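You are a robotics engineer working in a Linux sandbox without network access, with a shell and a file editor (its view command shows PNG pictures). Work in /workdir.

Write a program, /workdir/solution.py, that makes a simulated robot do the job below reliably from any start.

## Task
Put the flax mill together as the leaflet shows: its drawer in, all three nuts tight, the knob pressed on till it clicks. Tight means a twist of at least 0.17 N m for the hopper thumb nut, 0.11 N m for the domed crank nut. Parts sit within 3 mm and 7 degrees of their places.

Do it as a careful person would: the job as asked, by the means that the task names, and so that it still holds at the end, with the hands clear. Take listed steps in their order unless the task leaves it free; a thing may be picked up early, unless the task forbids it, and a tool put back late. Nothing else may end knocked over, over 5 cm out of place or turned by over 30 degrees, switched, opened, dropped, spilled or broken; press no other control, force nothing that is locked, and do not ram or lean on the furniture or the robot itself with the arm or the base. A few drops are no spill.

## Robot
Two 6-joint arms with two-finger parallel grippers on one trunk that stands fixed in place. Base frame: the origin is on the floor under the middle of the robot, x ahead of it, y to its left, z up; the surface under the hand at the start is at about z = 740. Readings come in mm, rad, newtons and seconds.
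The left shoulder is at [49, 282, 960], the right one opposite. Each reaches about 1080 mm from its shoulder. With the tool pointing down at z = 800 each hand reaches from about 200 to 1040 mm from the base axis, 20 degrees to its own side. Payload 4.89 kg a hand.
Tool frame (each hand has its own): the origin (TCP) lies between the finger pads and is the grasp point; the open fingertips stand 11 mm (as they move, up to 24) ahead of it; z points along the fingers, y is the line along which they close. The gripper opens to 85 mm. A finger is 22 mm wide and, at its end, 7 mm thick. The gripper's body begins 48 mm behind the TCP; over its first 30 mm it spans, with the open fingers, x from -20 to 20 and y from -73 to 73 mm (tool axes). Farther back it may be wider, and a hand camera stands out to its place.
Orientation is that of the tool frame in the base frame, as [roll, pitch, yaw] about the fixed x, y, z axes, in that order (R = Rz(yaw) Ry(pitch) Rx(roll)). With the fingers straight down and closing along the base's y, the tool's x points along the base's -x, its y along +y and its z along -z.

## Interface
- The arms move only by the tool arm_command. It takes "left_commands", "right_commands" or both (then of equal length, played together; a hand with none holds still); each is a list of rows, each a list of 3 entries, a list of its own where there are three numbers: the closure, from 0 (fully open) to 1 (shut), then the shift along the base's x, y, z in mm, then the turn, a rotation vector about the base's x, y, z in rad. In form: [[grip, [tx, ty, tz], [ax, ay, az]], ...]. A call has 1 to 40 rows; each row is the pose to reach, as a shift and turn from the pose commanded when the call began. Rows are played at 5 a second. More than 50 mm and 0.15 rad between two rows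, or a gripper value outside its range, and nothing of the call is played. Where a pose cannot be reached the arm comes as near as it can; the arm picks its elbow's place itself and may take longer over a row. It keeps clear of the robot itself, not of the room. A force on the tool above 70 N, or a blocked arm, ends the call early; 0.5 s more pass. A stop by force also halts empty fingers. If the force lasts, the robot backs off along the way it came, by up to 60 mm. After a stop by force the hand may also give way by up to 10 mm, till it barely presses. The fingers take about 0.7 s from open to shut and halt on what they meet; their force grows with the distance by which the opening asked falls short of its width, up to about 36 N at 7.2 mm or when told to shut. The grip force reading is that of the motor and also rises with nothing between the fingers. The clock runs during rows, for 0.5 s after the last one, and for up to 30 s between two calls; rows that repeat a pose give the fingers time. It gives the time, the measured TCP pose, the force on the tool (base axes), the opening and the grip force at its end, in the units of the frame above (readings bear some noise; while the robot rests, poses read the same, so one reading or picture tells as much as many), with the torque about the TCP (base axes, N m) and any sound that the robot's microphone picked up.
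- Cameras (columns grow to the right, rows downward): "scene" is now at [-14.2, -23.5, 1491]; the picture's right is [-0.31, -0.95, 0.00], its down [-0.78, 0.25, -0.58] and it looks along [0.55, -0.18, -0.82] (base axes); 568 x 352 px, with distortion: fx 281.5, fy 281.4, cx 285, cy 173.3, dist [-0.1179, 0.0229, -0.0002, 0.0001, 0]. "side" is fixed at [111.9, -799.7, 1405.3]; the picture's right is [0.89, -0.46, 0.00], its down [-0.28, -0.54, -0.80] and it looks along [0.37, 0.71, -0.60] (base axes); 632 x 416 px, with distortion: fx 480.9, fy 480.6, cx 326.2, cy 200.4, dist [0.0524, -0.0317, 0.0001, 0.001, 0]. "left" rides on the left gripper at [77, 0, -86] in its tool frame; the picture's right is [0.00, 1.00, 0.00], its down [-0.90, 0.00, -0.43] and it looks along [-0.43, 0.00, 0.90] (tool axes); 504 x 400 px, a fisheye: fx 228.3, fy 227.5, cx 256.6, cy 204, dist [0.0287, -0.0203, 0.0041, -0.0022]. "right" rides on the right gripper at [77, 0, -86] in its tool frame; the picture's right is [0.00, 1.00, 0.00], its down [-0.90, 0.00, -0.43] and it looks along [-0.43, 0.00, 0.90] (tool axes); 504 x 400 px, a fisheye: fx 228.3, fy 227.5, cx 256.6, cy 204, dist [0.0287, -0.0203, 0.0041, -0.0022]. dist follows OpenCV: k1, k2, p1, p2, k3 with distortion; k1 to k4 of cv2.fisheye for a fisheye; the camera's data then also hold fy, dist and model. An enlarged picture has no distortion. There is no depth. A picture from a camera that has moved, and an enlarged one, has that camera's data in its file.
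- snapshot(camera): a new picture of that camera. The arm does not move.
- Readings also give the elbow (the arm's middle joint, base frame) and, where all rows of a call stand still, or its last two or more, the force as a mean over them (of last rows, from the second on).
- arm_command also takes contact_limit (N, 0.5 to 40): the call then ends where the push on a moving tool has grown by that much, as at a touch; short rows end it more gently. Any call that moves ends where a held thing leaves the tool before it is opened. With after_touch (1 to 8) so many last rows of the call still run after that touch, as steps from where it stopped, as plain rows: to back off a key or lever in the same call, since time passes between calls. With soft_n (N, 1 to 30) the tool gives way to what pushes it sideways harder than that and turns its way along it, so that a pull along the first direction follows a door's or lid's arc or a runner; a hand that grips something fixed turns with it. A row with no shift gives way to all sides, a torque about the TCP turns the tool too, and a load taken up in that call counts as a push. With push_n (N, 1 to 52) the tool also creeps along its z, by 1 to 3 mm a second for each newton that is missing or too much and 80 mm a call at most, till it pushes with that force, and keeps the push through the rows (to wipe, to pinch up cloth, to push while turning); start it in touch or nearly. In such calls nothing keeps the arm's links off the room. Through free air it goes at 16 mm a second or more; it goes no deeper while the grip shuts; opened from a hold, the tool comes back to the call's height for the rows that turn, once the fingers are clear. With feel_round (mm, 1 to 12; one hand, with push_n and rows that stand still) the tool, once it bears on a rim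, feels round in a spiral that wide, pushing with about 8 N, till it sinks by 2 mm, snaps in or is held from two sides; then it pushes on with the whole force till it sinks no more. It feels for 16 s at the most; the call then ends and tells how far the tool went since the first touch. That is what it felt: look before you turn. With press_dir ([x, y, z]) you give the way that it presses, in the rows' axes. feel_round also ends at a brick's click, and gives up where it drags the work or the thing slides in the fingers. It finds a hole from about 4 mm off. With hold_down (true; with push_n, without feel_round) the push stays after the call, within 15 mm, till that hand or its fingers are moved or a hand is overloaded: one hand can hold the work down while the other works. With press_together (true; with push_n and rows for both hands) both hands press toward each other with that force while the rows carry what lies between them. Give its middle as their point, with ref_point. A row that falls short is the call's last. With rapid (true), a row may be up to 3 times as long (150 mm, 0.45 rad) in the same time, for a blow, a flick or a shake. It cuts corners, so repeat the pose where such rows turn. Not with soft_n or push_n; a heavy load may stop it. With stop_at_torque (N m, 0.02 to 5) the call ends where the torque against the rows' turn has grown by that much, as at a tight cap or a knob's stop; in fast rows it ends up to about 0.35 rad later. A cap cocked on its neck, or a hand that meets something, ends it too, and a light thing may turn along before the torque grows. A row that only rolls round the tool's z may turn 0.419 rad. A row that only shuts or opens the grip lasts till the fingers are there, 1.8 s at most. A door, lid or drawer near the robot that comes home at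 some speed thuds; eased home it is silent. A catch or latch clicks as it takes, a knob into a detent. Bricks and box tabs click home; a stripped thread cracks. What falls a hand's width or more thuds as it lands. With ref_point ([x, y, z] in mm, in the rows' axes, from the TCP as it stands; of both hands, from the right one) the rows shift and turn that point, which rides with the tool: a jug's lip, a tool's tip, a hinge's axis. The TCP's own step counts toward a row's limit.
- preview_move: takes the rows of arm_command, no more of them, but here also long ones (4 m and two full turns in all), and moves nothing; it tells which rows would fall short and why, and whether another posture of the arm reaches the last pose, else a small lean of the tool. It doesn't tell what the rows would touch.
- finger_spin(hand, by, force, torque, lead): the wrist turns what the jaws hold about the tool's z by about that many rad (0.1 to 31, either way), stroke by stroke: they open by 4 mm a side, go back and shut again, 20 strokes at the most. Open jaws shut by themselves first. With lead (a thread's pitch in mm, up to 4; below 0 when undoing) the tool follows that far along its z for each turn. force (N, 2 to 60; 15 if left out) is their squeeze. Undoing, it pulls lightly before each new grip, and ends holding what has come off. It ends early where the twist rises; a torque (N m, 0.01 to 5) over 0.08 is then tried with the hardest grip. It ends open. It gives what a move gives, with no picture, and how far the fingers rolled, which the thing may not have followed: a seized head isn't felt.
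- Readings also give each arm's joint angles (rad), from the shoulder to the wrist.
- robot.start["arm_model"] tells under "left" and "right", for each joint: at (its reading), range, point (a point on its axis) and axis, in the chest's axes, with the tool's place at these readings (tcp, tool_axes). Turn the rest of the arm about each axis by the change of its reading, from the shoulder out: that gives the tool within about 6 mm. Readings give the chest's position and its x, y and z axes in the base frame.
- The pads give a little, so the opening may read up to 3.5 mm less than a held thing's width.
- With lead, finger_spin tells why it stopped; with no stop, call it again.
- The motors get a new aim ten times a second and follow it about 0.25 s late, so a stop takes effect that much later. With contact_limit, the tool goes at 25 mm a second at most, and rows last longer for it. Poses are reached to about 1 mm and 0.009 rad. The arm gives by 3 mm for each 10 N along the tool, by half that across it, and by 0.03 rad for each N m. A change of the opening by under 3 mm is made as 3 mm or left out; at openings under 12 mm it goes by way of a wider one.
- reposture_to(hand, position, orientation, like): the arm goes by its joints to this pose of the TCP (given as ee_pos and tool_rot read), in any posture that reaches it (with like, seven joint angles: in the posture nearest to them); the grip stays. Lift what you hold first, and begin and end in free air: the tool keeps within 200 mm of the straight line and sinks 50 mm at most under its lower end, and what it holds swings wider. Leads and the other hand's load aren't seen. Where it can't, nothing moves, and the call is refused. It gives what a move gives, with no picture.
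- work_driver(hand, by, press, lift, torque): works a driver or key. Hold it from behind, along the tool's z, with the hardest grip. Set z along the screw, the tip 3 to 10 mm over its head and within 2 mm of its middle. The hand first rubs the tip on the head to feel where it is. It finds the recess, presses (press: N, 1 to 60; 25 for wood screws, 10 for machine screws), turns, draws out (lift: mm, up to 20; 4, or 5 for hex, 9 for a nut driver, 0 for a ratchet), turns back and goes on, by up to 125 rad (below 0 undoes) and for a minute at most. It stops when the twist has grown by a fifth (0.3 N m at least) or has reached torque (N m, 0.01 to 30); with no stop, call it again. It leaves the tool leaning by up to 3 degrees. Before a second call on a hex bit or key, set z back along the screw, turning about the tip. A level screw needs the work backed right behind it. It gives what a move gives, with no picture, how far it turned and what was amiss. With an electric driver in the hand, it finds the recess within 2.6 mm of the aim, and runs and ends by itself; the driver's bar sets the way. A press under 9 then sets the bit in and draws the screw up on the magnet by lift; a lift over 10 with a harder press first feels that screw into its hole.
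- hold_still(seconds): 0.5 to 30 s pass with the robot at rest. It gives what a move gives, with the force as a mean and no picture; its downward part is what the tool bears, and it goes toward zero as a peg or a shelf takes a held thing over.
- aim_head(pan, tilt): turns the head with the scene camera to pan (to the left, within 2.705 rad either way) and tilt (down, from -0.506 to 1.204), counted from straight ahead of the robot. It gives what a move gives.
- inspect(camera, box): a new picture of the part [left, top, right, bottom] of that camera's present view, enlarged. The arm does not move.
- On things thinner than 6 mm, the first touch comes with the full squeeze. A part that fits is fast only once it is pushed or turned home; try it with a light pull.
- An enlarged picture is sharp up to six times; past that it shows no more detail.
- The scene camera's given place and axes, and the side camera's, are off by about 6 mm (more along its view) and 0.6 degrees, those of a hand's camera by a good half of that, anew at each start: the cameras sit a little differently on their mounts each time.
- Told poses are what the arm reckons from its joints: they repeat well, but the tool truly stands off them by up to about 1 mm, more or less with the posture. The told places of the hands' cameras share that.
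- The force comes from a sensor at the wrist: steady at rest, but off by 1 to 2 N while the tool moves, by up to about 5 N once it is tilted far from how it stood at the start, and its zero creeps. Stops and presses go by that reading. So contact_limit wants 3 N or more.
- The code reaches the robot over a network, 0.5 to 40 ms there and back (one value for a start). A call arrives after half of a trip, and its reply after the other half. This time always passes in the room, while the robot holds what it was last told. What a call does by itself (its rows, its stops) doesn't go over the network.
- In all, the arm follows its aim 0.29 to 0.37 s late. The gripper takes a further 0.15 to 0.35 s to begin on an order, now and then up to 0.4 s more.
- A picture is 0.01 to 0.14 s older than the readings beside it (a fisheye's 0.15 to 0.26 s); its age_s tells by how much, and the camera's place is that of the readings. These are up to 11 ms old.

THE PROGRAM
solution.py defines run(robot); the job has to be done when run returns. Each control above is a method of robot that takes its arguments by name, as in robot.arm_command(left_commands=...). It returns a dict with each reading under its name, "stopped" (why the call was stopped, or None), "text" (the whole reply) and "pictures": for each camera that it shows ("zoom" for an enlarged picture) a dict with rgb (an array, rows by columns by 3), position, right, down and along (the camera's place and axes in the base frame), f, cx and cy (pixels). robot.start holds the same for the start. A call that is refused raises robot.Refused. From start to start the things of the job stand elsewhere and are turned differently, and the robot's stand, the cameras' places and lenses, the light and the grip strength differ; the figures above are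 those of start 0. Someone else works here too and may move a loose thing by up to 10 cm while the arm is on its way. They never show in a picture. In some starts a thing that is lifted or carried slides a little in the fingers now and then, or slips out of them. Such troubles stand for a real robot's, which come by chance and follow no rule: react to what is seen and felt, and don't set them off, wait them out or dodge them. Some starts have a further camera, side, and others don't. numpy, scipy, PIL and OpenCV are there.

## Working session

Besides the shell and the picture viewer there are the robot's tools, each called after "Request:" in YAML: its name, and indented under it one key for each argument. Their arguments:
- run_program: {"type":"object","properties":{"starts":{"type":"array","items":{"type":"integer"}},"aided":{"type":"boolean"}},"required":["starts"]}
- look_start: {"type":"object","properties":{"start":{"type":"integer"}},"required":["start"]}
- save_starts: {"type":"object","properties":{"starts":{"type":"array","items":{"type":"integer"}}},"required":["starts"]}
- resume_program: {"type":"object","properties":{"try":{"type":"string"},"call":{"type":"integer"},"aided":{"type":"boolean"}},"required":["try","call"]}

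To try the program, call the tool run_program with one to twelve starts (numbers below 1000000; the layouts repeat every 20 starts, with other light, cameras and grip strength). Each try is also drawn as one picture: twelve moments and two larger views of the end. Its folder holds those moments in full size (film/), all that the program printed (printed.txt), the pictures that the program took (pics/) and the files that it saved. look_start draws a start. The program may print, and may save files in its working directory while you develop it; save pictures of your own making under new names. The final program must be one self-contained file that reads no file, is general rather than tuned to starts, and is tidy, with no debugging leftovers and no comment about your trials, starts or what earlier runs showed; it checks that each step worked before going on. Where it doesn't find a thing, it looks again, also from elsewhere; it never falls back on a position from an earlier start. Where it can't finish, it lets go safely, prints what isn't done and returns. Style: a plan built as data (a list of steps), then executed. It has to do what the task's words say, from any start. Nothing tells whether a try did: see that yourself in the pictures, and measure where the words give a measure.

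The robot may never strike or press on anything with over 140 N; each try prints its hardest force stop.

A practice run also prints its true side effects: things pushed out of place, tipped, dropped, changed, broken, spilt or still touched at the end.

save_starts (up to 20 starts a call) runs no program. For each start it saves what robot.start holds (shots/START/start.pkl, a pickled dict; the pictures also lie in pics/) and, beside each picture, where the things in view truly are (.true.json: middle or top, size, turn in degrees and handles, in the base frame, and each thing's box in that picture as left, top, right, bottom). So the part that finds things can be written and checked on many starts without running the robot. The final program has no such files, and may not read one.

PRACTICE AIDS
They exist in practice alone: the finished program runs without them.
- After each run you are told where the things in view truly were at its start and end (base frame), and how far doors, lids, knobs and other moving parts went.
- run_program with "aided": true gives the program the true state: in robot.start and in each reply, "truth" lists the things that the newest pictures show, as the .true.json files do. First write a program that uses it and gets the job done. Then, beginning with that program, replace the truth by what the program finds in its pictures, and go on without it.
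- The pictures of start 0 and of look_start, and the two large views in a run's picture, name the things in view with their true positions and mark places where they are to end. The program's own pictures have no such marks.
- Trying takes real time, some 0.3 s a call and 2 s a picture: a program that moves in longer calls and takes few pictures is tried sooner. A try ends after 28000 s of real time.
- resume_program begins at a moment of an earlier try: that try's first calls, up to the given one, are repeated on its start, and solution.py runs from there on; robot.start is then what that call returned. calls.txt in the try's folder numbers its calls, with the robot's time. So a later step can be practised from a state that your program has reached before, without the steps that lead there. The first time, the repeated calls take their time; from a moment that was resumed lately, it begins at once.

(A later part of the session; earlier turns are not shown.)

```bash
        raise Trouble(f'there is no room to put the {thing.kind} down')

    def put_down(self, hand, near, keep_clear):
        thing = hand.load
        spot = self.free_spot(hand, thing, near, keep_clear)
        if not hand.can_turn_to(spot @ inv(hand.hold)):
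            spot = turn_about(spot, -0.4 * np.sign(hand.wrist(spot @ inv(hand.hold))), thing.shape.middle)
        self.travel(hand, shift(z=30) @ spot @ inv(hand.hold))
        self.sight_load(hand)
        hand.move(shift(z=-8) @ spot @ inv(hand.hold), contact_limit=4)
        self.release(hand)
        thing.frame = spot
EOF
python3 - <<'EOF'
s=open('a_geometry.py').read()
s=s.replace("from scipy.spatial","from scipy.optimize import linear_sum_assignment\nfrom scipy.spatial")
s=s.replace('''def apart(a, b):''','''def turn_about(frame, angle, point=(0, 0, 0)):
    """A pose turned about the upright through one of its own points."""
    centre = shift(*apply(frame, point))
    return centre @ turn(z=angle) @ inv(centre) @ frame


def apart(a, b):''')
open('a_geometry.py','w').write(s)
s=open('c_vision.py').read()
s=s.replace("""        centre = shift(*apply(frame, shape.middle))
        frames = [centre @ turn(z=a * angle) @ inv(centre) @ frame for a in range(-n, n + 1)]
""","""        frames = [turn_about(frame, a * angle, shape.middle) for a in range(-n, n + 1)]
""")
a=s.index("    def find(self")
s=s[:a]+'''    def test(self, shape, place, taken):
        """The score and pose of a shape with its middle near a place; small shapes are not turned."""
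        return match(self.nearest(place), shape, shift(*place[:2] - shape.middle[:2], TABLE),
                     8 + 0.4 * max(shape.radius, shape.high[2] / 2), pi * (shape.radius > 40), taken=taken)

    def find(self, shape, taken):
        """The score and pose of the best match of a shape on the table."""
        spots = self.spots(shape, taken, 2 if shape.radius > 40 else 7)
        return max((self.test(shape, place, taken) for place in spots), key=lambda t: t[0], default=(0, None))
'''
open('c_vision.py','w').write(s)
s=open('d_hand.py').read()
s=s.replace("self.load, self.hold, self.closure = None, None, 0.0","self.load, self.hold, self.hold_score, self.closure = None, None, 0.0, 0.0")
open('d_hand.py','w').write(s)
EOF
cat > f_job.py <<'EOF'


# ---------------------------------------------------------------- the assembly

@dataclass(frozen=True)
class Seat:
    """Where a part goes: its place in the body's frame, the part that takes it, and how far
    above that place it may first touch."""
    place: tuple
    host: str
    lead: float


class Job(Bench):

    def get_bearings(self):
        """Finds the body, calibrates both cameras on it, tells its front from its back, finds the rest."""
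        self.body.frame = None
        views = self.overlook()
        if not self.find_mill(views):
            views += self.overlook(640, 170)
            if not self.find_mill(views):
                raise Trouble('the body is not to be seen')
        front, back = sum(self.set_up_camera(hand) for hand in self.hands)
        if abs(front - back) < 0.1:
            raise Trouble('the slot is not to be seen')
        self.body.frame = self.body.frame @ turn(z=pi * (back > front))
        self.look_round(views)

    def fetch(self, thing, goal, merit=lambda hand, hold: 0):
        """Picks a thing up with a hand that also reaches the goal; gives that hand."""
        for _ in range(5):
            if thing.frame is None:
                raise Trouble(f'the {thing.kind} is not to be seen')
            hand = self.hand_for(thing.middle, goal)
            if max(hand.distance(thing.middle), hand.distance(goal)) > hand.REACH:
                self.move_aside(thing, self.body.middle)
            elif self.pick(hand, thing, lambda hold: merit(hand, hold)):
                return hand
        raise Trouble(f'the {thing.kind} could not be picked up')

    def keep_clear(self):
        """The room that loose things must stay out of: the drawer's way in, and the body's way back."""
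        if self.things['drawer'].fitted:
            return []
        frames = [self.body.frame @ shift(y=y) for y in np.linspace(0, self.setback(), 3)]
        return [(LANE, frames[-1])] + [(self.body.shape, frame) for frame in frames if self.setback()]

    def move_aside(self, thing, near):
        hand = self.hand_for(thing.middle)
        if self.pick(hand, thing):
            self.put_down(hand, near, self.keep_clear())

    # ---- the drawer

    def setback(self):
        """How far the body has to go backward for the drawer to come in past the leaflet."""
        leaflet = [(self.leaflet.shape, self.leaflet.frame)] if self.leaflet.frame is not None else []
        for back in range(0, 181, 5):
            frame = self.body.frame @ shift(y=back)
            if clearance([(LANE, frame)], leaflet) > (12 if back else 5) and apply(frame, [0, -133, 0])[0] > 240:
                return back
        raise Trouble('there is no room for the drawer in front of the body')

    def make_room(self):
        drawer = self.things['drawer']
        for _ in range(12):
            room = self.keep_clear()
            in_the_way = [t for t in self.loose() if t.frame is not None
                          and clearance([(t.shape, t.frame)], room[t is drawer:]) < 6]
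            if in_the_way:
                thing = max(in_the_way, key=lambda t: t.top)
                self.move_aside(thing, thing.middle)
            elif self.setback():
                self.draw_body_back()
            else:
                return
        raise Trouble('the way to the slot stays blocked')

    def draw_body_back(self):
        """Takes the body by the wall of its pocket and slides it backward."""
        hand = self.use(self.hand_for(self.body.middle))
        grasp = self.grasp_for(hand, self.body)
        if not grasp:
            raise Trouble('there is no room for the fingers at the body')
        offside = inv(self.body.frame) @ grasp[0]
        self.travel(hand, self.above(hand, grasp[0]), grasp[1])
        self.sight_mill(hand)
        goal = self.body.frame @ shift(y=self.setback()) @ offside
        hand.move(shift(z=18) @ self.body.frame @ offside)
        self.grab(hand, self.body, self.body.frame @ offside)
        hand.move(goal, contact_limit=25)
        self.release(hand, 8)
        hand.move(self.above(hand, hand.tool), rest=2)
        self.sight_mill(hand)

    def slide_in(self, name):
        drawer, mouth = self.things[name], shift(y=-52 - 92, z=12.8)
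        self.make_room()

        def merit(hand, hold):
            tool = self.body.frame @ shift(y=-4) @ mouth @ inv(hold)
            fits = hand.can_turn_to(tool) and clearance(hand.bodies(tool, 70), self.bodies(drawer)) > 4
            return 6 * (hold[0, 1] < 0) if fits else -np.inf

        hand = self.fetch(drawer, (self.body.frame @ mouth)[:3, 3], merit)
        self.inspect_host(hand, self.body, self.body.frame @ shift(y=-4) @ mouth)
        for x, z in ((0, 0), (0, 1.2), (0, -1), (1.2, 0), (-1.2, 0), (0, 2.4)):
            def tool(y):
                return self.body.frame @ shift(x, y, z) @ mouth @ inv(hand.hold)

            if not x and not z:
                hand.move(shift(z=95) @ tool(-5))
                hand.move(shift(z=45) @ tool(-5))
                if hand.move(tool(-7), contact_limit=5, rest=2):
                    raise Trouble('something lies in front of the slot')
            self.sight_load(hand)
            self.close_in(hand, tool(-1.5), self.body.frame[:3, 1])
            hand.move(tool(56), contact_limit=6)
            if (inv(self.body.frame @ mouth) @ drawer.frame)[1, 3] > 45:
                break
            hand.move(tool(-7), rest=2)
        else:
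            raise Trouble('the drawer does not go into the slot')
        self.release(hand, 14)
        drawer.fitted = True
        drawer.frame = self.body.frame @ shift(y=(inv(self.body.frame) @ drawer.frame)[1, 3], z=12)

    def push_home(self, name):
        drawer, hand = self.things[name], self.use(self.hand_for(self.things[name].middle))
        if not apart(hand.tool, drawer.frame) < 30:
            hand = self.use(self.hand_for(drawer.middle))

        def tools(y):
            return [self.body.frame @ pose([0, y - 28 - 11, 24 + fingertip(0)], yaw) @ DOWN for yaw in (-pi / 2, pi / 2)]

        start = (inv(self.body.frame) @ drawer.frame)[1, 3] - 7
        k = max((0, 1), key=lambda k: 9 * hand.can_turn_to(tools(start)[k])
                + clearance(hand.bodies(tools(start)[k], 0), self.bodies(), 5) + k / 2)
        self.travel(hand, self.above(hand, tools(start)[k]), rest=0)
        hand.open(0)
        hand.move(shift(z=25) @ tools(start)[k])
        if hand.move(tools(start)[k], contact_limit=5):
            raise Trouble('something lies in front of the drawer')
        hand.move(tools(-52 + 3)[k], contact_limit=5)
        drawer.frame = self.body.frame @ shift(y=min((inv(self.body.frame) @ hand.tool)[1, 3] + 39, -52), z=12)
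        hand.move(shift(*-5 * self.body.frame[:3, 1]) @ hand.tool, self.above(hand, tools(-80)[k]), rest=2)
        hand.open(60)
        view = self.sight_mill(hand)
        home = self.body.frame @ shift(y=-52, z=12)
        drawer.frame = match([view], drawer.shape, drawer.frame, 6, 0, self.bodies(drawer))[1]
        if (inv(home) @ drawer.frame)[1, 3] < -1.8:
            raise Trouble('the drawer is not home yet')
        drawer.frame = home

    # ---- parts that go on from above

    def close_in(self, hand, tool, along):
        """Comes up to a pose in short steps along a direction, till the hand is on the line."""
        for back in (3.6, 2.4, 1.2, 0):
            hand.move(shift(*-back * along) @ tool)
            if norm(np.cross((tool - hand.tool)[:3, 3], along)) < 0.25:
                return

    def inspect_host(self, hand, host, seat):
        """Brings the load over its seat, a little to one side, and measures the mill and the host."""
        hover = self.above(hand, seat @ inv(hand.hold))
        rest = self.bodies(host)

        def outlook(offset):
            tool = hover @ shift(*offset)
            if clearance(hand.bodies(tool), self.bodies()) < 8 or not hand.can_turn_to(tool):
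                return -1
            eye, own = (tool @ LENS)[:3, 3], hand.bodies(tool)
            points = apply(host.frame, host.shape.edges(apply(inv(host.frame), eye))[0][:, 0])
            seen = visible(points, eye, [(host.shape, host.frame), own[0], own[2], *rest])
            return seen.sum() * (1 - norm(offset) / 400)

        offsets = [(-35, 0), (-35, 45), (-35, -45), (0, 60), (0, -60), (-80, 0), (30, 0), (0, 0)]
        self.travel(hand, hover @ shift(*max(offsets, key=outlook)))
        view = self.sight_mill(hand)
        rest = self.bodies(host)
        if host is self.body:
            self.mill_is_at(refine([view], host.shape, host.frame, (1, 1, 0, 0, 0, 0.02), FINE, rest))
            return
        view = hand.look(apply(host.frame, [0, 0, host.shape.high[2] - 10]) if host.kind != 'crank' else host.middle,
                         host.shape.radius + 10)
        frame = match([view], host.shape, host.frame, 2, 0.5 if host.kind == 'spindle' else 0.3, rest)[1]
        host.frame = refine([view], host.shape, frame, HOST_PLAY[host.kind], FINE, rest)

    def seats(self, thing, seat):
        """The upright poses in which a part may sit on its seat."""
        host, period = self.things[seat.host], thing.shape.period
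        place = apply(self.body.frame, seat.place)
        if thing.kind == 'knob':
            place = apply(host.frame, [CRANK_ARM, 0, 25]) - [0, 0, seat.lead]
        elif host is not self.body:
            place[:2] = apply(host.frame, [0, 0, host.shape.high[2]])[:2]
        if thing.kind == 'spindle':
            return [pose(place, self.toward_blocker() + k * period) for k in range(4)]
        if thing.kind == 'crank':
            return [pose(place, self.toward_blocker() + wrap(yaw_of(host.frame) - self.toward_blocker(), pi / 2))]
        return [pose(place, yaw_of(self.body.frame) + yaw) for yaw in np.arange(0, 2 * pi - 0.01, period or pi / 12)]

    def put_on(self, name, seat, keep=False):
        thing, host = self.things[name], self.things[seat.host]

        def rating(hand, hold, frame):
            tool = frame @ inv(hold)
            if not hand.can_turn_to(tool):
                return -np.inf
            gap = clearance(hand.bodies(tool, GRIPS[thing.kind].width + 10), self.bodies(thing, host), 6)
            return gap - 0.5 * abs(hand.wrist(tool) - (hand.wrist(hand.tool) if hand.load else 0))

        def merit(hand, hold):
            return max(rating(hand, hold, frame) for frame in self.seats(thing, seat)) if thing.shape.period else 0

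        hand = self.fetch(thing, self.seats(thing, seat)[0][:3, 3], merit)
        if keep:
            start = self.stroke(hand, thing, self.seats(thing, seat)[0])[0]
            chosen = min(self.seats(thing, seat), key=lambda f: abs(hand.wrist(f @ inv(hand.hold)) - start + 0.15))
        else:
            chosen = max(self.seats(thing, seat), key=lambda frame: rating(hand, hand.hold, frame))
        for attempt in range(3):
            self.inspect_host(hand, host, chosen)
            chosen = min(self.seats(thing, seat), key=lambda frame: abs(wrap(yaw_of(frame) - yaw_of(chosen))))
            if self.lower(hand, chosen, seat.lead):
                break
        else:
            raise Trouble(f'the {name} does not go down to its place')
        thing.fitted = True
        if not keep:
            self.release(hand)
            thing.frame = chosen

    def lower(self, hand, goal, lead):
        """Lowers the load onto its seat; tells whether it got all the way down."""
        def tool(z):
            return shift(z=z) @ goal @ inv(hand.hold)

        hand.move(shift(z=max(0, (hand.tool - tool(0))[2, 3] - 2)) @ tool(0), tool(lead + 9), rest=2)
        self.sight_load(hand)
        self.close_in(hand, tool(lead + 2), np.array([0, 0, -1.0]))
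        hand.move(tool(lead + 1), tool(-3), contact_limit=5)
        return (hand.load.frame - goal)[2, 3] < 2

    # ---- nuts

    def blocker(self):
        """The hand that holds the crank still while the other one turns the domed nut."""
        nut = self.things['domed nut']
        place = self.body.middle if nut.frame is None or nut.fitted else nut.middle
        holder = [hand for hand in self.hands if hand.load is nut]
        return self.other(holder[0] if holder else self.hand_for(place, self.body.middle))

    def toward_blocker(self):
        x, y = self.blocker().base - self.body.frame[:2, 3]
        return np.arctan2(y, x)

    def fork(self):
        """The tool pose at which open fingers stand on both sides of the crank's end."""
        frame = pose(apply(self.body.frame, [0, 0, 146]), yaw_of(self.things['crank'].frame) + pi)
        return frame @ shift(-66) @ DOWN @ turn(y=-0.68) @ shift(z=-23)

    def stroke(self, hand, nut, frame):
        """The wrist angles from which and to which a hand can turn a nut clockwise without touching."""
        grip = GRIPS[nut.kind]
        tool = shift(*frame[:3, 3]) @ shift(z=-6) @ grip.tools()[0]
        others = self.bodies(nut, self.things['spindle' if nut.kind == 'domed nut' else 'body'])
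        if nut.kind == 'domed nut':
            others = self.other(hand).bodies(self.fork(), 36) + self.bodies(*self.fitted())
        wrists = np.arange(-hand.WRIST_RANGE + 0.1, hand.WRIST_RANGE - 0.05, 0.06)
        free = [clearance(hand.bodies(turn_about(tool, w - hand.wrist(tool)), grip.width + 8), others, 4) > 1.5
                for w in wrists]
        bounds = np.flatnonzero(np.diff(np.r_[0, free, 0])).reshape(-1, 2)
        first, last = max(bounds, key=lambda b: b[1] - b[0], default=(0, 0))
        if last - first < 12:
            raise Trouble(f'there is no room to turn the {nut.kind}')
        return wrists[last - 1], wrists[first]

    def tighten(self, name, twist):
        nut = self.things[name]
        hand = next((h for h in self.hands if h.load is nut), None) or self.retake(nut)
        start, end = self.stroke(hand, nut, nut.frame)
        blocker = self.other(hand) if nut.kind == 'domed nut' else None
        if blocker:
            self.travel(blocker, self.fork() @ shift(z=-70), 36, rest=0)
            if blocker.move(self.fork(), contact_limit=6):
                raise Trouble('the fingers do not get round the crank')
        Screwing(hand, nut, start, end).run(twist)
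        if blocker:
            blocker.move(blocker.tool @ shift(z=-70))
            self.park(blocker)

    def retake(self, thing):
        hand = self.use(self.other(self.blocker()) if thing.kind == 'domed nut' else self.hand_for(thing.middle))
        grasp = self.grasp_for(hand, thing)
        if not grasp:
            raise Trouble(f'there is no room for the fingers at the {thing.kind}')
        offside = inv(thing.frame) @ grasp[0]
        self.travel(hand, self.above(hand, grasp[0]) @ shift(-35), grasp[1])
        self.sight_mill(hand)
        hand.move(self.above(hand, thing.frame @ offside), shift(z=25) @ thing.frame @ offside)
        self.grab(hand, thing, thing.frame @ offside)
        return hand

    # ---- the knob

    def press_on(self, name):
        knob = self.things[name]
        hand = self.use(min(self.hands, key=lambda h: apart(h.tool, knob.frame)))
        tool = pose(apply(knob.frame, [0, 0, 32.6]) + [0, 0, fingertip(0)], rot=hand.tool[:3, :3])
        hand.move(shift(z=14) @ tool)
        hand.open(0)
        hand.move(shift(z=-20) @ tool, contact_limit=3)
        for _ in range(22):
            hand.rise(-1.5, contact_limit=30)
            if 'heard' in hand.text or hand.force[2] > 32:
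                break
        clicked = 'heard' in hand.text
        hand.move(self.above(hand, hand.tool))
        if not clicked:
            raise Trouble('the knob did not click')

    def finish(self):
        for hand in self.hands:
            self.park(hand)


HOST_PLAY = {'spindle': (0.3, 0.3, 0, 0.02, 0.02, 0.1), 'bush': (1, 1, 0, 0, 0, 0), 'crank': (0.7, 0.7, 0.3, 0.03, 0.08, 0.1)}


class Screwing:
    """Turns a nut down its thread, stroke by stroke, about the nut's own axis."""

    PITCH, FREE_TURNS, STIFFNESS = 1.0, 5.6, 0.5

    def __init__(self, hand, nut, start, end):
        self.hand, self.nut, self.start, self.end = hand, nut, start, end
        self.width = GRIPS[nut.kind].width
        self.shut, self.open = 1 - (self.width - 8) / 85, 1 - (self.width + 7.5) / 85
        self.turned = 0.0

    def roll(self, rows, closure, angle, step):
        """Adds rows that turn the hand clockwise by an angle; shut fingers follow the thread down."""
        n = int(abs(angle) / step) + 1
        for _ in range(n):
            sink = angle / n / (2 * pi) * self.PITCH * (closure == self.shut)
            rows.append((closure, rows[-1][1] @ shift(z=sink) @ turn(z=angle / n)))

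    def regrip(self, rows):
        rows.append((self.open, rows[-1][1]))
        self.roll(rows, self.open, self.hand.wrist(rows[-1][1]) - self.start, Hand.ROW_ROLL)
        rows.append((self.shut, rows[-1][1]))

    def left(self, tool):
        return self.hand.wrist(tool) - self.end

    def twist(self):
        return self.hand.torque[2]

    def run(self, twist):
        hand = self.hand
        hand.load = None
        while self.turned < self.FREE_TURNS * 2 * pi - 0.05:
            rows = [(self.shut, hand.tool)]
            while True:
                more = rows[-1:]
                if self.left(more[-1][1]) < 0.3:
                    self.regrip(more)
                angle = min(self.left(more[-1][1]), self.FREE_TURNS * 2 * pi - self.turned)
                self.roll(more, self.shut, angle, Hand.ROW_ROLL)
                if angle < 0.05 or len(rows) + len(more) - 1 > Hand.ROWS:
                    break
                rows, self.turned = rows + more[1:], self.turned + angle
            if hand.play(rows, stop_at_torque=0.12):
                break
        for _ in range(30):
            rows = [(self.shut, hand.tool)]
            if self.left(hand.tool) < 1.0 or hand.opening > self.width + 3:
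                self.regrip(rows)
                hand.play(rows)
                rows = [(self.shut, hand.tool)]
            self.roll(rows, self.shut, self.left(hand.tool) - 0.6, 0.07)
            if hand.play(rows, stop_at_torque=0.07):
                break
        else:
            raise Trouble(f'the {self.nut.kind} does not get tight')
        for _ in range(14):
            hand.play([(1.0, hand.tool)] * 3)
            if self.twist() > twist - 0.015:
                break
            rows = [(1.0, hand.tool)]
            if self.left(hand.tool) < 0.05:
                self.regrip(rows)
            self.roll(rows, 1.0, np.clip((twist - self.twist()) / self.STIFFNESS, 0.04, 0.15), 0.07)
            hand.play(rows)
        else:
            raise Trouble(f'the {self.nut.kind} does not get tight')
        hand.open(self.width + 9)
        self.nut.frame = shift(z=-6) @ self.nut.frame


@dataclass(frozen=True)
class Step:
    what: str
    action: object
    details: tuple = ()


PLAN = [
    Step('find the parts', Job.get_bearings),
    Step('slide the drawer into its slot', Job.slide_in, ('drawer',)),
    Step('push the drawer home', Job.push_home, ('drawer',)),
    Step('seat the burr ring', Job.put_on, ('ring', Seat((0, 0, 68), 'body', 12))),
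    Step('stand the spindle in the ring', Job.put_on, ('spindle', Seat((0, 0, 68), 'body', 22))),
    Step('put the hopper on', Job.put_on, ('hopper', Seat((0, 0, 80), 'body', 92))),
    Step('start the first thumb nut', Job.put_on, ('thumb nut', Seat((STUDS[0], 0, 92), 'body', 7), True)),
    Step('tighten the first thumb nut', Job.tighten, ('thumb nut', 0.27)),
    Step('start the second thumb nut', Job.put_on, ('second thumb nut', Seat((STUDS[1], 0, 92), 'body', 7), True)),
    Step('tighten the second thumb nut', Job.tighten, ('second thumb nut', 0.27)),
    Step('put the flanged bush in', Job.put_on, ('bush', Seat((0, 0, 121), 'spindle', 51))),
    Step('put the cover on', Job.put_on, ('cover', Seat((0, 0, 132), 'bush', 40))),
    Step('put the spacer collar on', Job.put_on, ('collar', Seat((0, 0, 142), 'spindle', 30))),
    Step('put the crank on', Job.put_on, ('crank', Seat((0, 0, 152.5), 'spindle', 19.5))),
    Step('start the domed nut', Job.put_on, ('domed nut', Seat((0, 0, 168), 'spindle', 4), True)),
    Step('tighten the domed nut', Job.tighten, ('domed nut', 0.2)),
    Step('set the knob on its pin', Job.put_on, ('knob', Seat((CRANK_ARM, 0, 163), 'crank', 14.5))),
    Step('press the knob till it clicks', Job.press_on, ('knob',)),
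    Step('take the hands away', Job.finish),
]
ATTEMPTS = 3


def recover(job, step):
    for hand in job.hands:
        if hand.load and not hand.load.fitted:
            job.put_down(hand, hand.load.middle, job.keep_clear())
        elif hand.load:
            job.release(hand)
        hand.move(job.above(hand, hand.tool))
    if step is not PLAN[0]:
        job.look_round()


def run(robot):
    job = Job(robot)
    for k, step in enumerate(PLAN):
        for attempt in range(ATTEMPTS):
            try:
                if attempt:
                    recover(job, step)
                step.action(job, *step.details)
                print(f'Done: {step.what}.')
                break
            except (Trouble, robot.Refused) as trouble:
                print(f'Trying to {step.what}: {trouble}.')
        else:
            print('Not done: ' + '; '.join(s.what for s in PLAN[k:]) + '.')
            return
EOF
cd /workdir/dev && python3 -c "
from off import *
print(LENS.round(3))
from meas import NOM; print(NOM.round(3))"
```

```text
[[  0.    -0.9   -0.43  77.  ]
 [  1.     0.     0.     0.  ]
 [  0.    -0.43   0.9  -86.  ]
 [  0.     0.     0.     1.  ]]
[[  0.     -0.903  -0.43   76.7  ]
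 [  1.      0.      0.      0.   ]
 [  0.     -0.43    0.903 -86.7  ]
 [  0.      0.      0.      1.   ]]
```

```bash
cd /workdir && ls && wc -l src/*.py && cat src/a_geometry.py src/b_parts.py
```

```text
dev
pics
runs
shots
solution.py
src
start0
tools_show.py
  242 src/a_geometry.py
  147 src/b_parts.py
  308 src/c_vision.py
  114 src/d_hand.py
  294 src/e_bench.py
  460 src/f_job.py
 1565 total
"""Puts the flax mill together as its leaflet shows.

Every part has a model made of simple solids. The models are matched to the edges in the hand
cameras' pictures, and they also tell what a hand would touch. Lengths are in mm, angles in rad.
"""
from copy import copy
from dataclasses import dataclass
from functools import lru_cache
from itertools import product

import cv2
import numpy as np
from numpy import pi
from numpy.linalg import inv, norm
from scipy.optimize import linear_sum_assignment
from scipy.spatial.transform import Rotation

TABLE = 740.0


# ---------------------------------------------------------------- poses

def pose(xyz=(0, 0, 0), yaw=0.0, rot=None):
    """A 4 x 4 pose from a place and either a turn about z or a rotation matrix."""
    out = np.eye(4)
    c, s = np.cos(yaw), np.sin(yaw)
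    out[:3, :3] = [[c, -s, 0], [s, c, 0], [0, 0, 1]] if rot is None else rot
    out[:3, 3] = xyz
    return out


def shift(x=0.0, y=0.0, z=0.0):
    return pose([x, y, z])


def turn(x=0.0, y=0.0, z=0.0):
    return pose(rot=Rotation.from_rotvec([x, y, z]).as_matrix())


def apply(frame, points):
    return np.asarray(points, float) @ frame[:3, :3].T + frame[:3, 3]


def carried(frame, rows):
    """Rows of a point and some directions, moved by a pose."""
    rows = rows @ frame[:3, :3].T
    rows[:, 0] += frame[:3, 3]
    return rows


def unit(v):
    return v / (norm(v, axis=-1, keepdims=True) + 1e-12)


def wrap(angle, period=2 * pi):
    return (angle + period / 2) % period - period / 2


def yaw_of(frame):
    return np.arctan2(-frame[0, 1], frame[1, 1])


def tilt_of(frame):
    return np.arccos(np.clip(frame[2, 2], -1, 1))


def turn_about(frame, angle, point=(0, 0, 0)):
    """A pose turned about the upright through one of its own points."""
    centre = shift(*apply(frame, point))
    return centre @ turn(z=angle) @ inv(centre) @ frame


def apart(a, b):
    """How far two poses lie from each other, seen from above."""
    return norm(a[:2, 3] - b[:2, 3])


DOWN = turn(y=pi)


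# ---------------------------------------------------------------- solids

class Solid:
    """A piece of a shape. A hollow one is cut out of the pieces before it in its group.
    Trust is how well its edges mark its place in a picture: rounded ones do so poorly."""

    def __init__(self, colour, frame, hollow, trust):
        self.colour, self.frame, self.back = colour, frame, inv(frame)
        self.hollow, self.trust, self.group = hollow, trust, 0

    def placed(self, frame, group):
        other = copy(self)
        other.frame, other.back, other.group = frame @ self.frame, inv(frame @ self.frame), group
        return other

    def outline(self, eye):
        return np.zeros((0, 2, 3))


class Lathe(Solid):
    """A solid of revolution, given by its (radius, height) corners from the bottom up.

    A corner with a third entry is smooth: it shows only where it is the outline."""

    def __init__(self, colour, corners, frame=np.eye(4), hollow=False, trust=1.0):
        super().__init__(colour, frame, hollow, trust)
        self.r, self.z = np.array([c[:2] for c in corners], float).T
        self.sharp = [len(c) == 2 for c in corners]

    def gap(self, points):
        x, y, z = np.moveaxis(apply(self.back, points), -1, 0)
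        ends = np.maximum(self.z[0] - z, z - self.z[-1])
        return np.maximum(np.hypot(x, y) - np.interp(z, self.z, self.r), ends)

    def edges(self):
        """Rows of point, tangent and the normals of the two faces there, and which are sharp."""
        dr, dz = np.diff(np.r_[0, self.r, 0]), np.diff(np.r_[self.z[0], self.z, self.z[-1]])
        rows, sharp = [], []
        for k, (r, z) in enumerate(zip(self.r, self.z)):
            a = np.linspace(0, 2 * pi, 4 * int(3.5 + r * 0.6), endpoint=False) + 0.03
            c, s, one = np.cos(a), np.sin(a), np.ones(len(a))
            faces = [np.c_[dz[j] * c, dz[j] * s, -dr[j] * one] for j in (k, k + 1)]
            rows.append(np.stack([np.c_[r * c, r * s, z * one], np.c_[-s, c, 0 * one]] + faces, 1))
            sharp += [self.sharp[k]] * len(a)
        return np.vstack(rows), np.array(sharp)

    def outline(self, eye):
        """Rows of point and tangent where the sides turn away from an eye."""
        e = apply(self.back, eye)
        away, bearing = max(np.hypot(e[0], e[1]), 1e-6), np.arctan2(e[1], e[0])
        rows = [super().outline(eye)]
        for r0, z0, dr, dz in zip(self.r, self.z, np.diff(self.r), np.diff(self.z)):
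            c = (dz * r0 - dr * (z0 - e[2])) / (max(dz, 1e-6) * away)
            if abs(c) < 1 and dz > 1.5 and not self.hollow:
                n = int(np.hypot(dr, dz) * away / norm(e) / 1.5) + 1
                t = (np.arange(n)[:, None] + 0.5) / n
                for a in (bearing + np.arccos(c), bearing - np.arccos(c)):
                    side = np.array([dr * np.cos(a), dr * np.sin(a), dz])
                    foot = np.array([r0 * np.cos(a), r0 * np.sin(a), z0])
                    rows.append(np.stack([foot + t * side, 0 * t + unit(side)], 1))
        return np.vstack(rows)


class Block(Solid):
    """A box, given by its spans along x, y and z."""

    def __init__(self, colour, x, y, z, frame=np.eye(4), hollow=False, trust=1.0):
        super().__init__(colour, frame, hollow, trust)
        self.low, self.high = np.array([x, y, z], float).T

    def gap(self, points):
        p = apply(self.back, points)
        out = np.maximum(self.low - p, p - self.high)
        return np.maximum(np.maximum(out[..., 0], out[..., 1]), out[..., 2])

    def edges(self):
        rows, size, axis = [], self.high - self.low, np.eye(3)
        for k, a, b in product(range(3), (0, 1), (0, 1)):
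            n = int(np.sqrt(size[k] * 5)) + 1
            t = np.outer((np.arange(n) + 1) / (n + 1), axis[k]) + a * axis[k - 1] + b * axis[k - 2]
            directions = axis[k], axis[k - 1] * (a - 0.5), axis[k - 2] * (b - 0.5)
            rows.append(np.stack([self.low + t * size] + [0 * t + d for d in directions], 1))
        rows = np.vstack(rows)
        return rows, np.ones(len(rows), bool)


class Shape:
    """Solids added to, or hollowed out of, each other. It looks the same after a turn by period."""

    def __init__(self, *solids, period=0.0):
        self.solids, self.period = solids, period
        edges = [s.edges() for s in solids]
        rows = np.vstack([carried(s.frame, e[0]) for s, e in zip(solids, edges)])
        sharp = np.concatenate([e[1] for e in edges])
        owner = np.repeat(np.arange(len(solids)), [len(e[1]) for e in edges])
        u = unit(np.cross(rows[:, 1], [0.31, 0.47, 0.83]))
        a = np.arange(16)[:, None, None] * pi / 8
        filled = self.contains(rows[:, 0] + 0.15 * (np.cos(a) * u + np.sin(a) * np.cross(rows[:, 1], u))).sum(0)
        real = (filled > 0) & (filled < 16) & (~sharp | (abs(filled - 8) > 1))
        self.rows, self.sharp, self.owner = rows[real], sharp[real], owner[real]
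        self.trust = np.array([s.trust for s in solids])
        self.points = self.rows[:, 0]
        self.low, self.high = self.points.min(0), self.points.max(0)
        self.middle = (self.low + self.high) / 2
        self.radius = norm((self.points - self.middle)[:, :2], axis=1).max()

    def contains(self, points):
        inside = {s.group: False for s in self.solids}
        for s in self.solids:
            within = s.gap(points) <= 0
            inside[s.group] = inside[s.group] & ~within if s.hollow else inside[s.group] | within
        return np.any(list(inside.values()), axis=0)

    def near(self, points, margin):
        """Which points lie within a margin of the box round the shape."""
        return np.all((points > self.low - margin) & (points < self.high + margin), axis=-1)

    def gap(self, points, enough):
        """How near the points come to the shape, its hollows filled; at most enough."""
        points = points[self.near(points, enough)]
        return min(s.gap(points).min(initial=enough) for s in self.solids if not s.hollow)

    def edges(self, eye):
        """Rows of point and tangent of what would be an edge to an eye, and each row's solid."""
        facing = np.einsum('nk,nfk->nf', eye - self.points, self.rows[:, 2:]) > 0
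        shown = (self.sharp | (facing[:, 0] != facing[:, 1])) & (self.trust[self.owner] > 0)
        outlines = [carried(s.frame, s.outline(eye)) for s in self.solids]
        owner = np.repeat(np.arange(len(outlines)), [len(o) for o in outlines])
        return np.vstack([self.rows[shown, :2]] + outlines), np.r_[self.owner[shown], owner]


def joined(bodies, period=2 * pi):
    """One shape out of (shape, pose) pairs."""
    return Shape(*[s.placed(frame, k) for k, (shape, frame) in enumerate(bodies) for s in shape.solids], period=period)


RAY = np.r_[0.9, 1.6, 2.5:12:1.5, 12:40:2.5, 40:260:4]


def visible(points, eye, bodies):
    """Which of the points an eye sees past the (shape, pose) pairs."""
    seen = np.ones(len(points), bool)
    for shape, frame in bodies:
        back = inv(frame)
        local = apply(back, points[seen])
        probes = local[:, None] + RAY[:, None] * unit(apply(back, eye) - local)[:, None]
        hit = shape.near(probes, 1.0)
        if hit.any():
            hit[hit] = shape.contains(probes[hit])
            seen[seen] = ~hit.any(1)
    return seen


def clearance(movers, bodies, enough=15.0):
    """The least gap between two lists of (shape, pose) pairs; at most enough."""
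    least = enough
    for (a, frame_a), (b, frame_b) in product(movers, bodies):
        size = (norm(a.high - a.low) + norm(b.high - b.low)) / 2
        if norm(apply(frame_a, a.middle) - apply(frame_b, b.middle)) < size + least:
            least = b.gap(apply(inv(frame_b) @ frame_a, a.points), least)
            least = a.gap(apply(inv(frame_a) @ frame_b, b.points), least)
    return least


# ---------------------------------------------------------------- the things on the table

def bore(colour, radius, chamfer, top, bottom=0.5):
    return Lathe(colour, [(radius, bottom - 1, 0), (radius, bottom + 0.02), (radius, top - chamfer),
                          (radius + chamfer, top), (radius + chamfer, top + 1, 0)], hollow=True)


def stud(x):
    return Lathe('steel', [(2.9, 79, 0), (2.9, 98, 0), (2, 99)], shift(x))


STUDS = (-66, 66)
CRANK_ARM = 72.0
BODY = (Block('wood', (-82, 82), (-52, 52), (0, 77.5), trust=0.1),
        Block('wood', (-79.5, 79.5), (-49.5, 49.5), (70, 80), trust=0),
        Lathe('wood', [(22.6, 68, 0), (22.6, 78.9, 0), (23.7, 80), (23.7, 81, 0)], hollow=True),
        Block('wood', (-6.05, 6.05), (-28.3, 28.3), (68, 80), hollow=True),
        *[Lathe('wood', [(3.33, 60, 0), (3.33, 68)], shift(x, y), True) for x, y in product((-9.45, 9.45), repeat=2)],
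        Lathe('steel', [(4, 67, 0), (4, 75.6, 0), (2.63, 77)]),
        *map(stud, STUDS))
LEAN = 0.349

SHAPES = {
    'leaflet': Shape(
        Block('paper', (0, 3), (-210, 210), (0, 282), turn(y=LEAN)),
        Block('paper', (-3, 0), (-210, 210), (0, 282), shift(193) @ turn(y=-LEAN)), period=2 * pi),
    'body': Shape(*BODY, period=pi),
    'drawer': Shape(
        Block('wood', (-28, 28), (0, 92), (0.3, 36)),
        Block('wood', (-23.9, 23.9), (4.4, 87), (4, 36), hollow=True),
        Block('brown', (-33.7, 33.7), (-9, 0), (0.3, 42.5), trust=0.2),
        Lathe('brass', [(4.5, 8, 0), (4.5, 18, 0), (8.8, 18.01), (8.8, 25.6), (6, 28, 0)],
              shift(z=21) @ turn(x=pi / 2)), period=2 * pi),
    'hopper': Shape(
        Lathe('green', [(29, 0.3, 0), (29, 51, 0), (28, 52, 0)]),
        Block('green', (-78, 78), (-12.8, 12.8), (0.3, 5.1)),
        Lathe('green', [(26.5, -1, 0), (26.5, 52), (26.5, 53, 0)], hollow=True),
        Block('green', (-2, 2), (-27, 27), (44, 50.8)),
        Lathe('green', [(11.5, 40, 0), (11.5, 51.3), (10.8, 52, 0)]),
        bore('green', 7.4, 0.8, 52, 40),
        *[Lathe('green', [(3.75, -1, 0), (3.75, 5.1)], shift(x), True) for x in STUDS], period=pi),
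    'cover': Shape(Lathe('wood', [(29, 0.5, 0), (29, 7.8), (27.8, 9)]), bore('wood', 11.6, 1.25, 9)),
    'crank': Shape(
        Lathe('green', [(11.5, 0.3, 0), (11.5, 8.5, 0)]),
        Lathe('green', [(9.7, 0.3, 0), (9.7, 8.5, 0)], shift(CRANK_ARM)),
        Block('green', (0, CRANK_ARM), (-7.3, 0), (0.3, 8.5), turn(z=0.02)),
        Block('green', (0, CRANK_ARM), (0, 7.3), (0.3, 8.5), turn(z=-0.02)),
        Block('green', (-3.83, 3.83), (-3.83, 3.83), (0, 8.5), hollow=True),
        Lathe('steel', [(3.45, 7.5, 0), (3.45, 24, 0), (2.4, 25)], shift(CRANK_ARM)), period=2 * pi),
    'ring': Shape(
        Lathe('steel', [(21.9, 0.5, 0), (21.9, 21, 0), (20.9, 22)]),
        Block('steel', (-4.5, 4.5), (-27.3, 27.3), (0.5, 11.2)),
        Lathe('steel', [(15, -1, 0), (15, 0.52), (18.3, 22), (18.3, 23, 0)], hollow=True), period=pi),
    'spindle': Shape(
        Lathe('steel', [(13.9, 0.3, 0), (13.9, 2, 0), (7.75, 22, 0), (5, 22.01, 0), (5, 84)]),
        Block('steel', (-3.3, 3.3), (-3.3, 3.3), (81, 93)),
        Lathe('steel', [(3, 92, 0), (3, 103, 0), (2.05, 104)]), period=pi / 2),
    'knob': Shape(Lathe('brown', [(9.9, 1.7, 0), (9.9, 3.8, 0), (7.7, 7.9, 0), (10.5, 13, 0), (13.8, 17.2, 0),
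                                  (13.8, 26, 0), (11.1, 30.7, 0), (5.5, 32.6, 0)])),
    'collar': Shape(Lathe('steel', [(12.9, 0.5, 0), (12.9, 10, 0), (12.7, 11)]), bore('steel', 5.42, 0.84, 11)),
    'thumb nut': Shape(
        Lathe('brass', [(7, 0.5, 0), (7, 5, 0), (11, 5.01, 0), (11, 13, 0), (10.65, 14)]),
        bore('brass', 3.3, 0.8, 14)),
    'bush': Shape(
        Lathe('brass', [(6.75, 0.5, 0), (6.75, 9.6, 0), (10.9, 9.61, 0), (10.9, 20.24), (10.14, 21)]),
        bore('brass', 5.32, 0.8, 21)),
    'domed nut': Shape(Lathe('brass', [(8, 0.3, 0), (8, 1.8, 0), (11.6, 2.1, 0), (11.6, 12.6, 0), (8, 16.5, 0),
                                       (3, 18, 0)])),
}
SLOT = Shape(Block('wood', (-29.2, 29.2), (-52.3, -52), (12, 50)))
LANE = Shape(Block('', (-36, 36), (-177, -53), (10, 60)),
             Block('', (-52, 52), (-148, -60), (20, 60)),
             Block('', (-72, 72), (-156, -60), (58, 140)))
BRASS = ('thumb nut', 'bush', 'domed nut')


def fingertip(opening):
    """How far the fingertips stand ahead of the TCP."""
    return np.sqrt(57.15 ** 2 - (opening / 2 - 5.5) ** 2) - 32.75


@lru_cache(None)
def fingers(opening):
    """The fingers in the tool frame, at an opening in whole mm."""
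    y, z = opening / 2, fingertip(opening)
    spans = [((-11, 11), (y, y + 7.5), (z - 14, z)),
             ((-12, 12), (y, y + 15), (z - 38, z - 14)),
             ((-19, 19), (y + 2, y + 33), (z - 62, z - 36)),
             ((-20, 20), (20, max(67, y + 33)), (-85, z - 62))]
    return Shape(*[Block('', *span, side) for span in spans for side in (turn(), turn(z=pi))])


WRIST = Shape(Block('', (-20, 20), (-45, 45), (-100, -48)),
              Block('', (-54, 66), (-38, 38), (-170, -100)),
              Block('', (66, 101), (-22, 22), (-115, -80)),
              Lathe('', [(60, -330), (60, -170)]))
LENS = shift(77, 0, -86) @ turn(z=pi / 2) @ turn(x=-0.445)


@dataclass(frozen=True)
class Grip:
    """How a part is held from above: the fingertips' height on it, its width there, the ways in
    which the fingers may close (0 is along its y) and the point between them."""
    tips: float
    width: float
    yaws: tuple = tuple(np.arange(24) * pi / 12)
    at: tuple = (0, 0)

    def tools(self):
        return [pose([*self.at, self.tips + fingertip(self.width)], yaw) @ DOWN for yaw in self.yaws]


GRIPS = {
    'body': Grip(70, 32.3, (0, pi), (0, 35.9)),
    'drawer': Grip(10, 56, (-pi / 2, pi / 2), (0, 14)),
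    'ring': Grip(13.5, 42.3),
    'spindle': Grip(85.5, 6.6, tuple(np.arange(4) * pi / 2)),
    'hopper': Grip(34, 56, (0, pi)),
    'thumb nut': Grip(4.5, 22.4),
    'bush': Grip(11.5, 22),
    'cover': Grip(1.8, 57.7),
    'collar': Grip(2, 26.2),
    'crank': Grip(1.5, 13.6, (0, pi), (26, 0)),
    'domed nut': Grip(3, 23.6),
    'knob': Grip(14, 27.6),
}


@dataclass(eq=False)
class Thing:
    kind: str
    frame: np.ndarray = None
    fitted: bool = False

    @property
    def shape(self):
        return SHAPES[self.kind]

    @property
    def middle(self):
        return apply(self.frame, self.shape.middle)

    @property
    def top(self):
        return apply(self.frame, self.shape.points)[:, 2].max()
```

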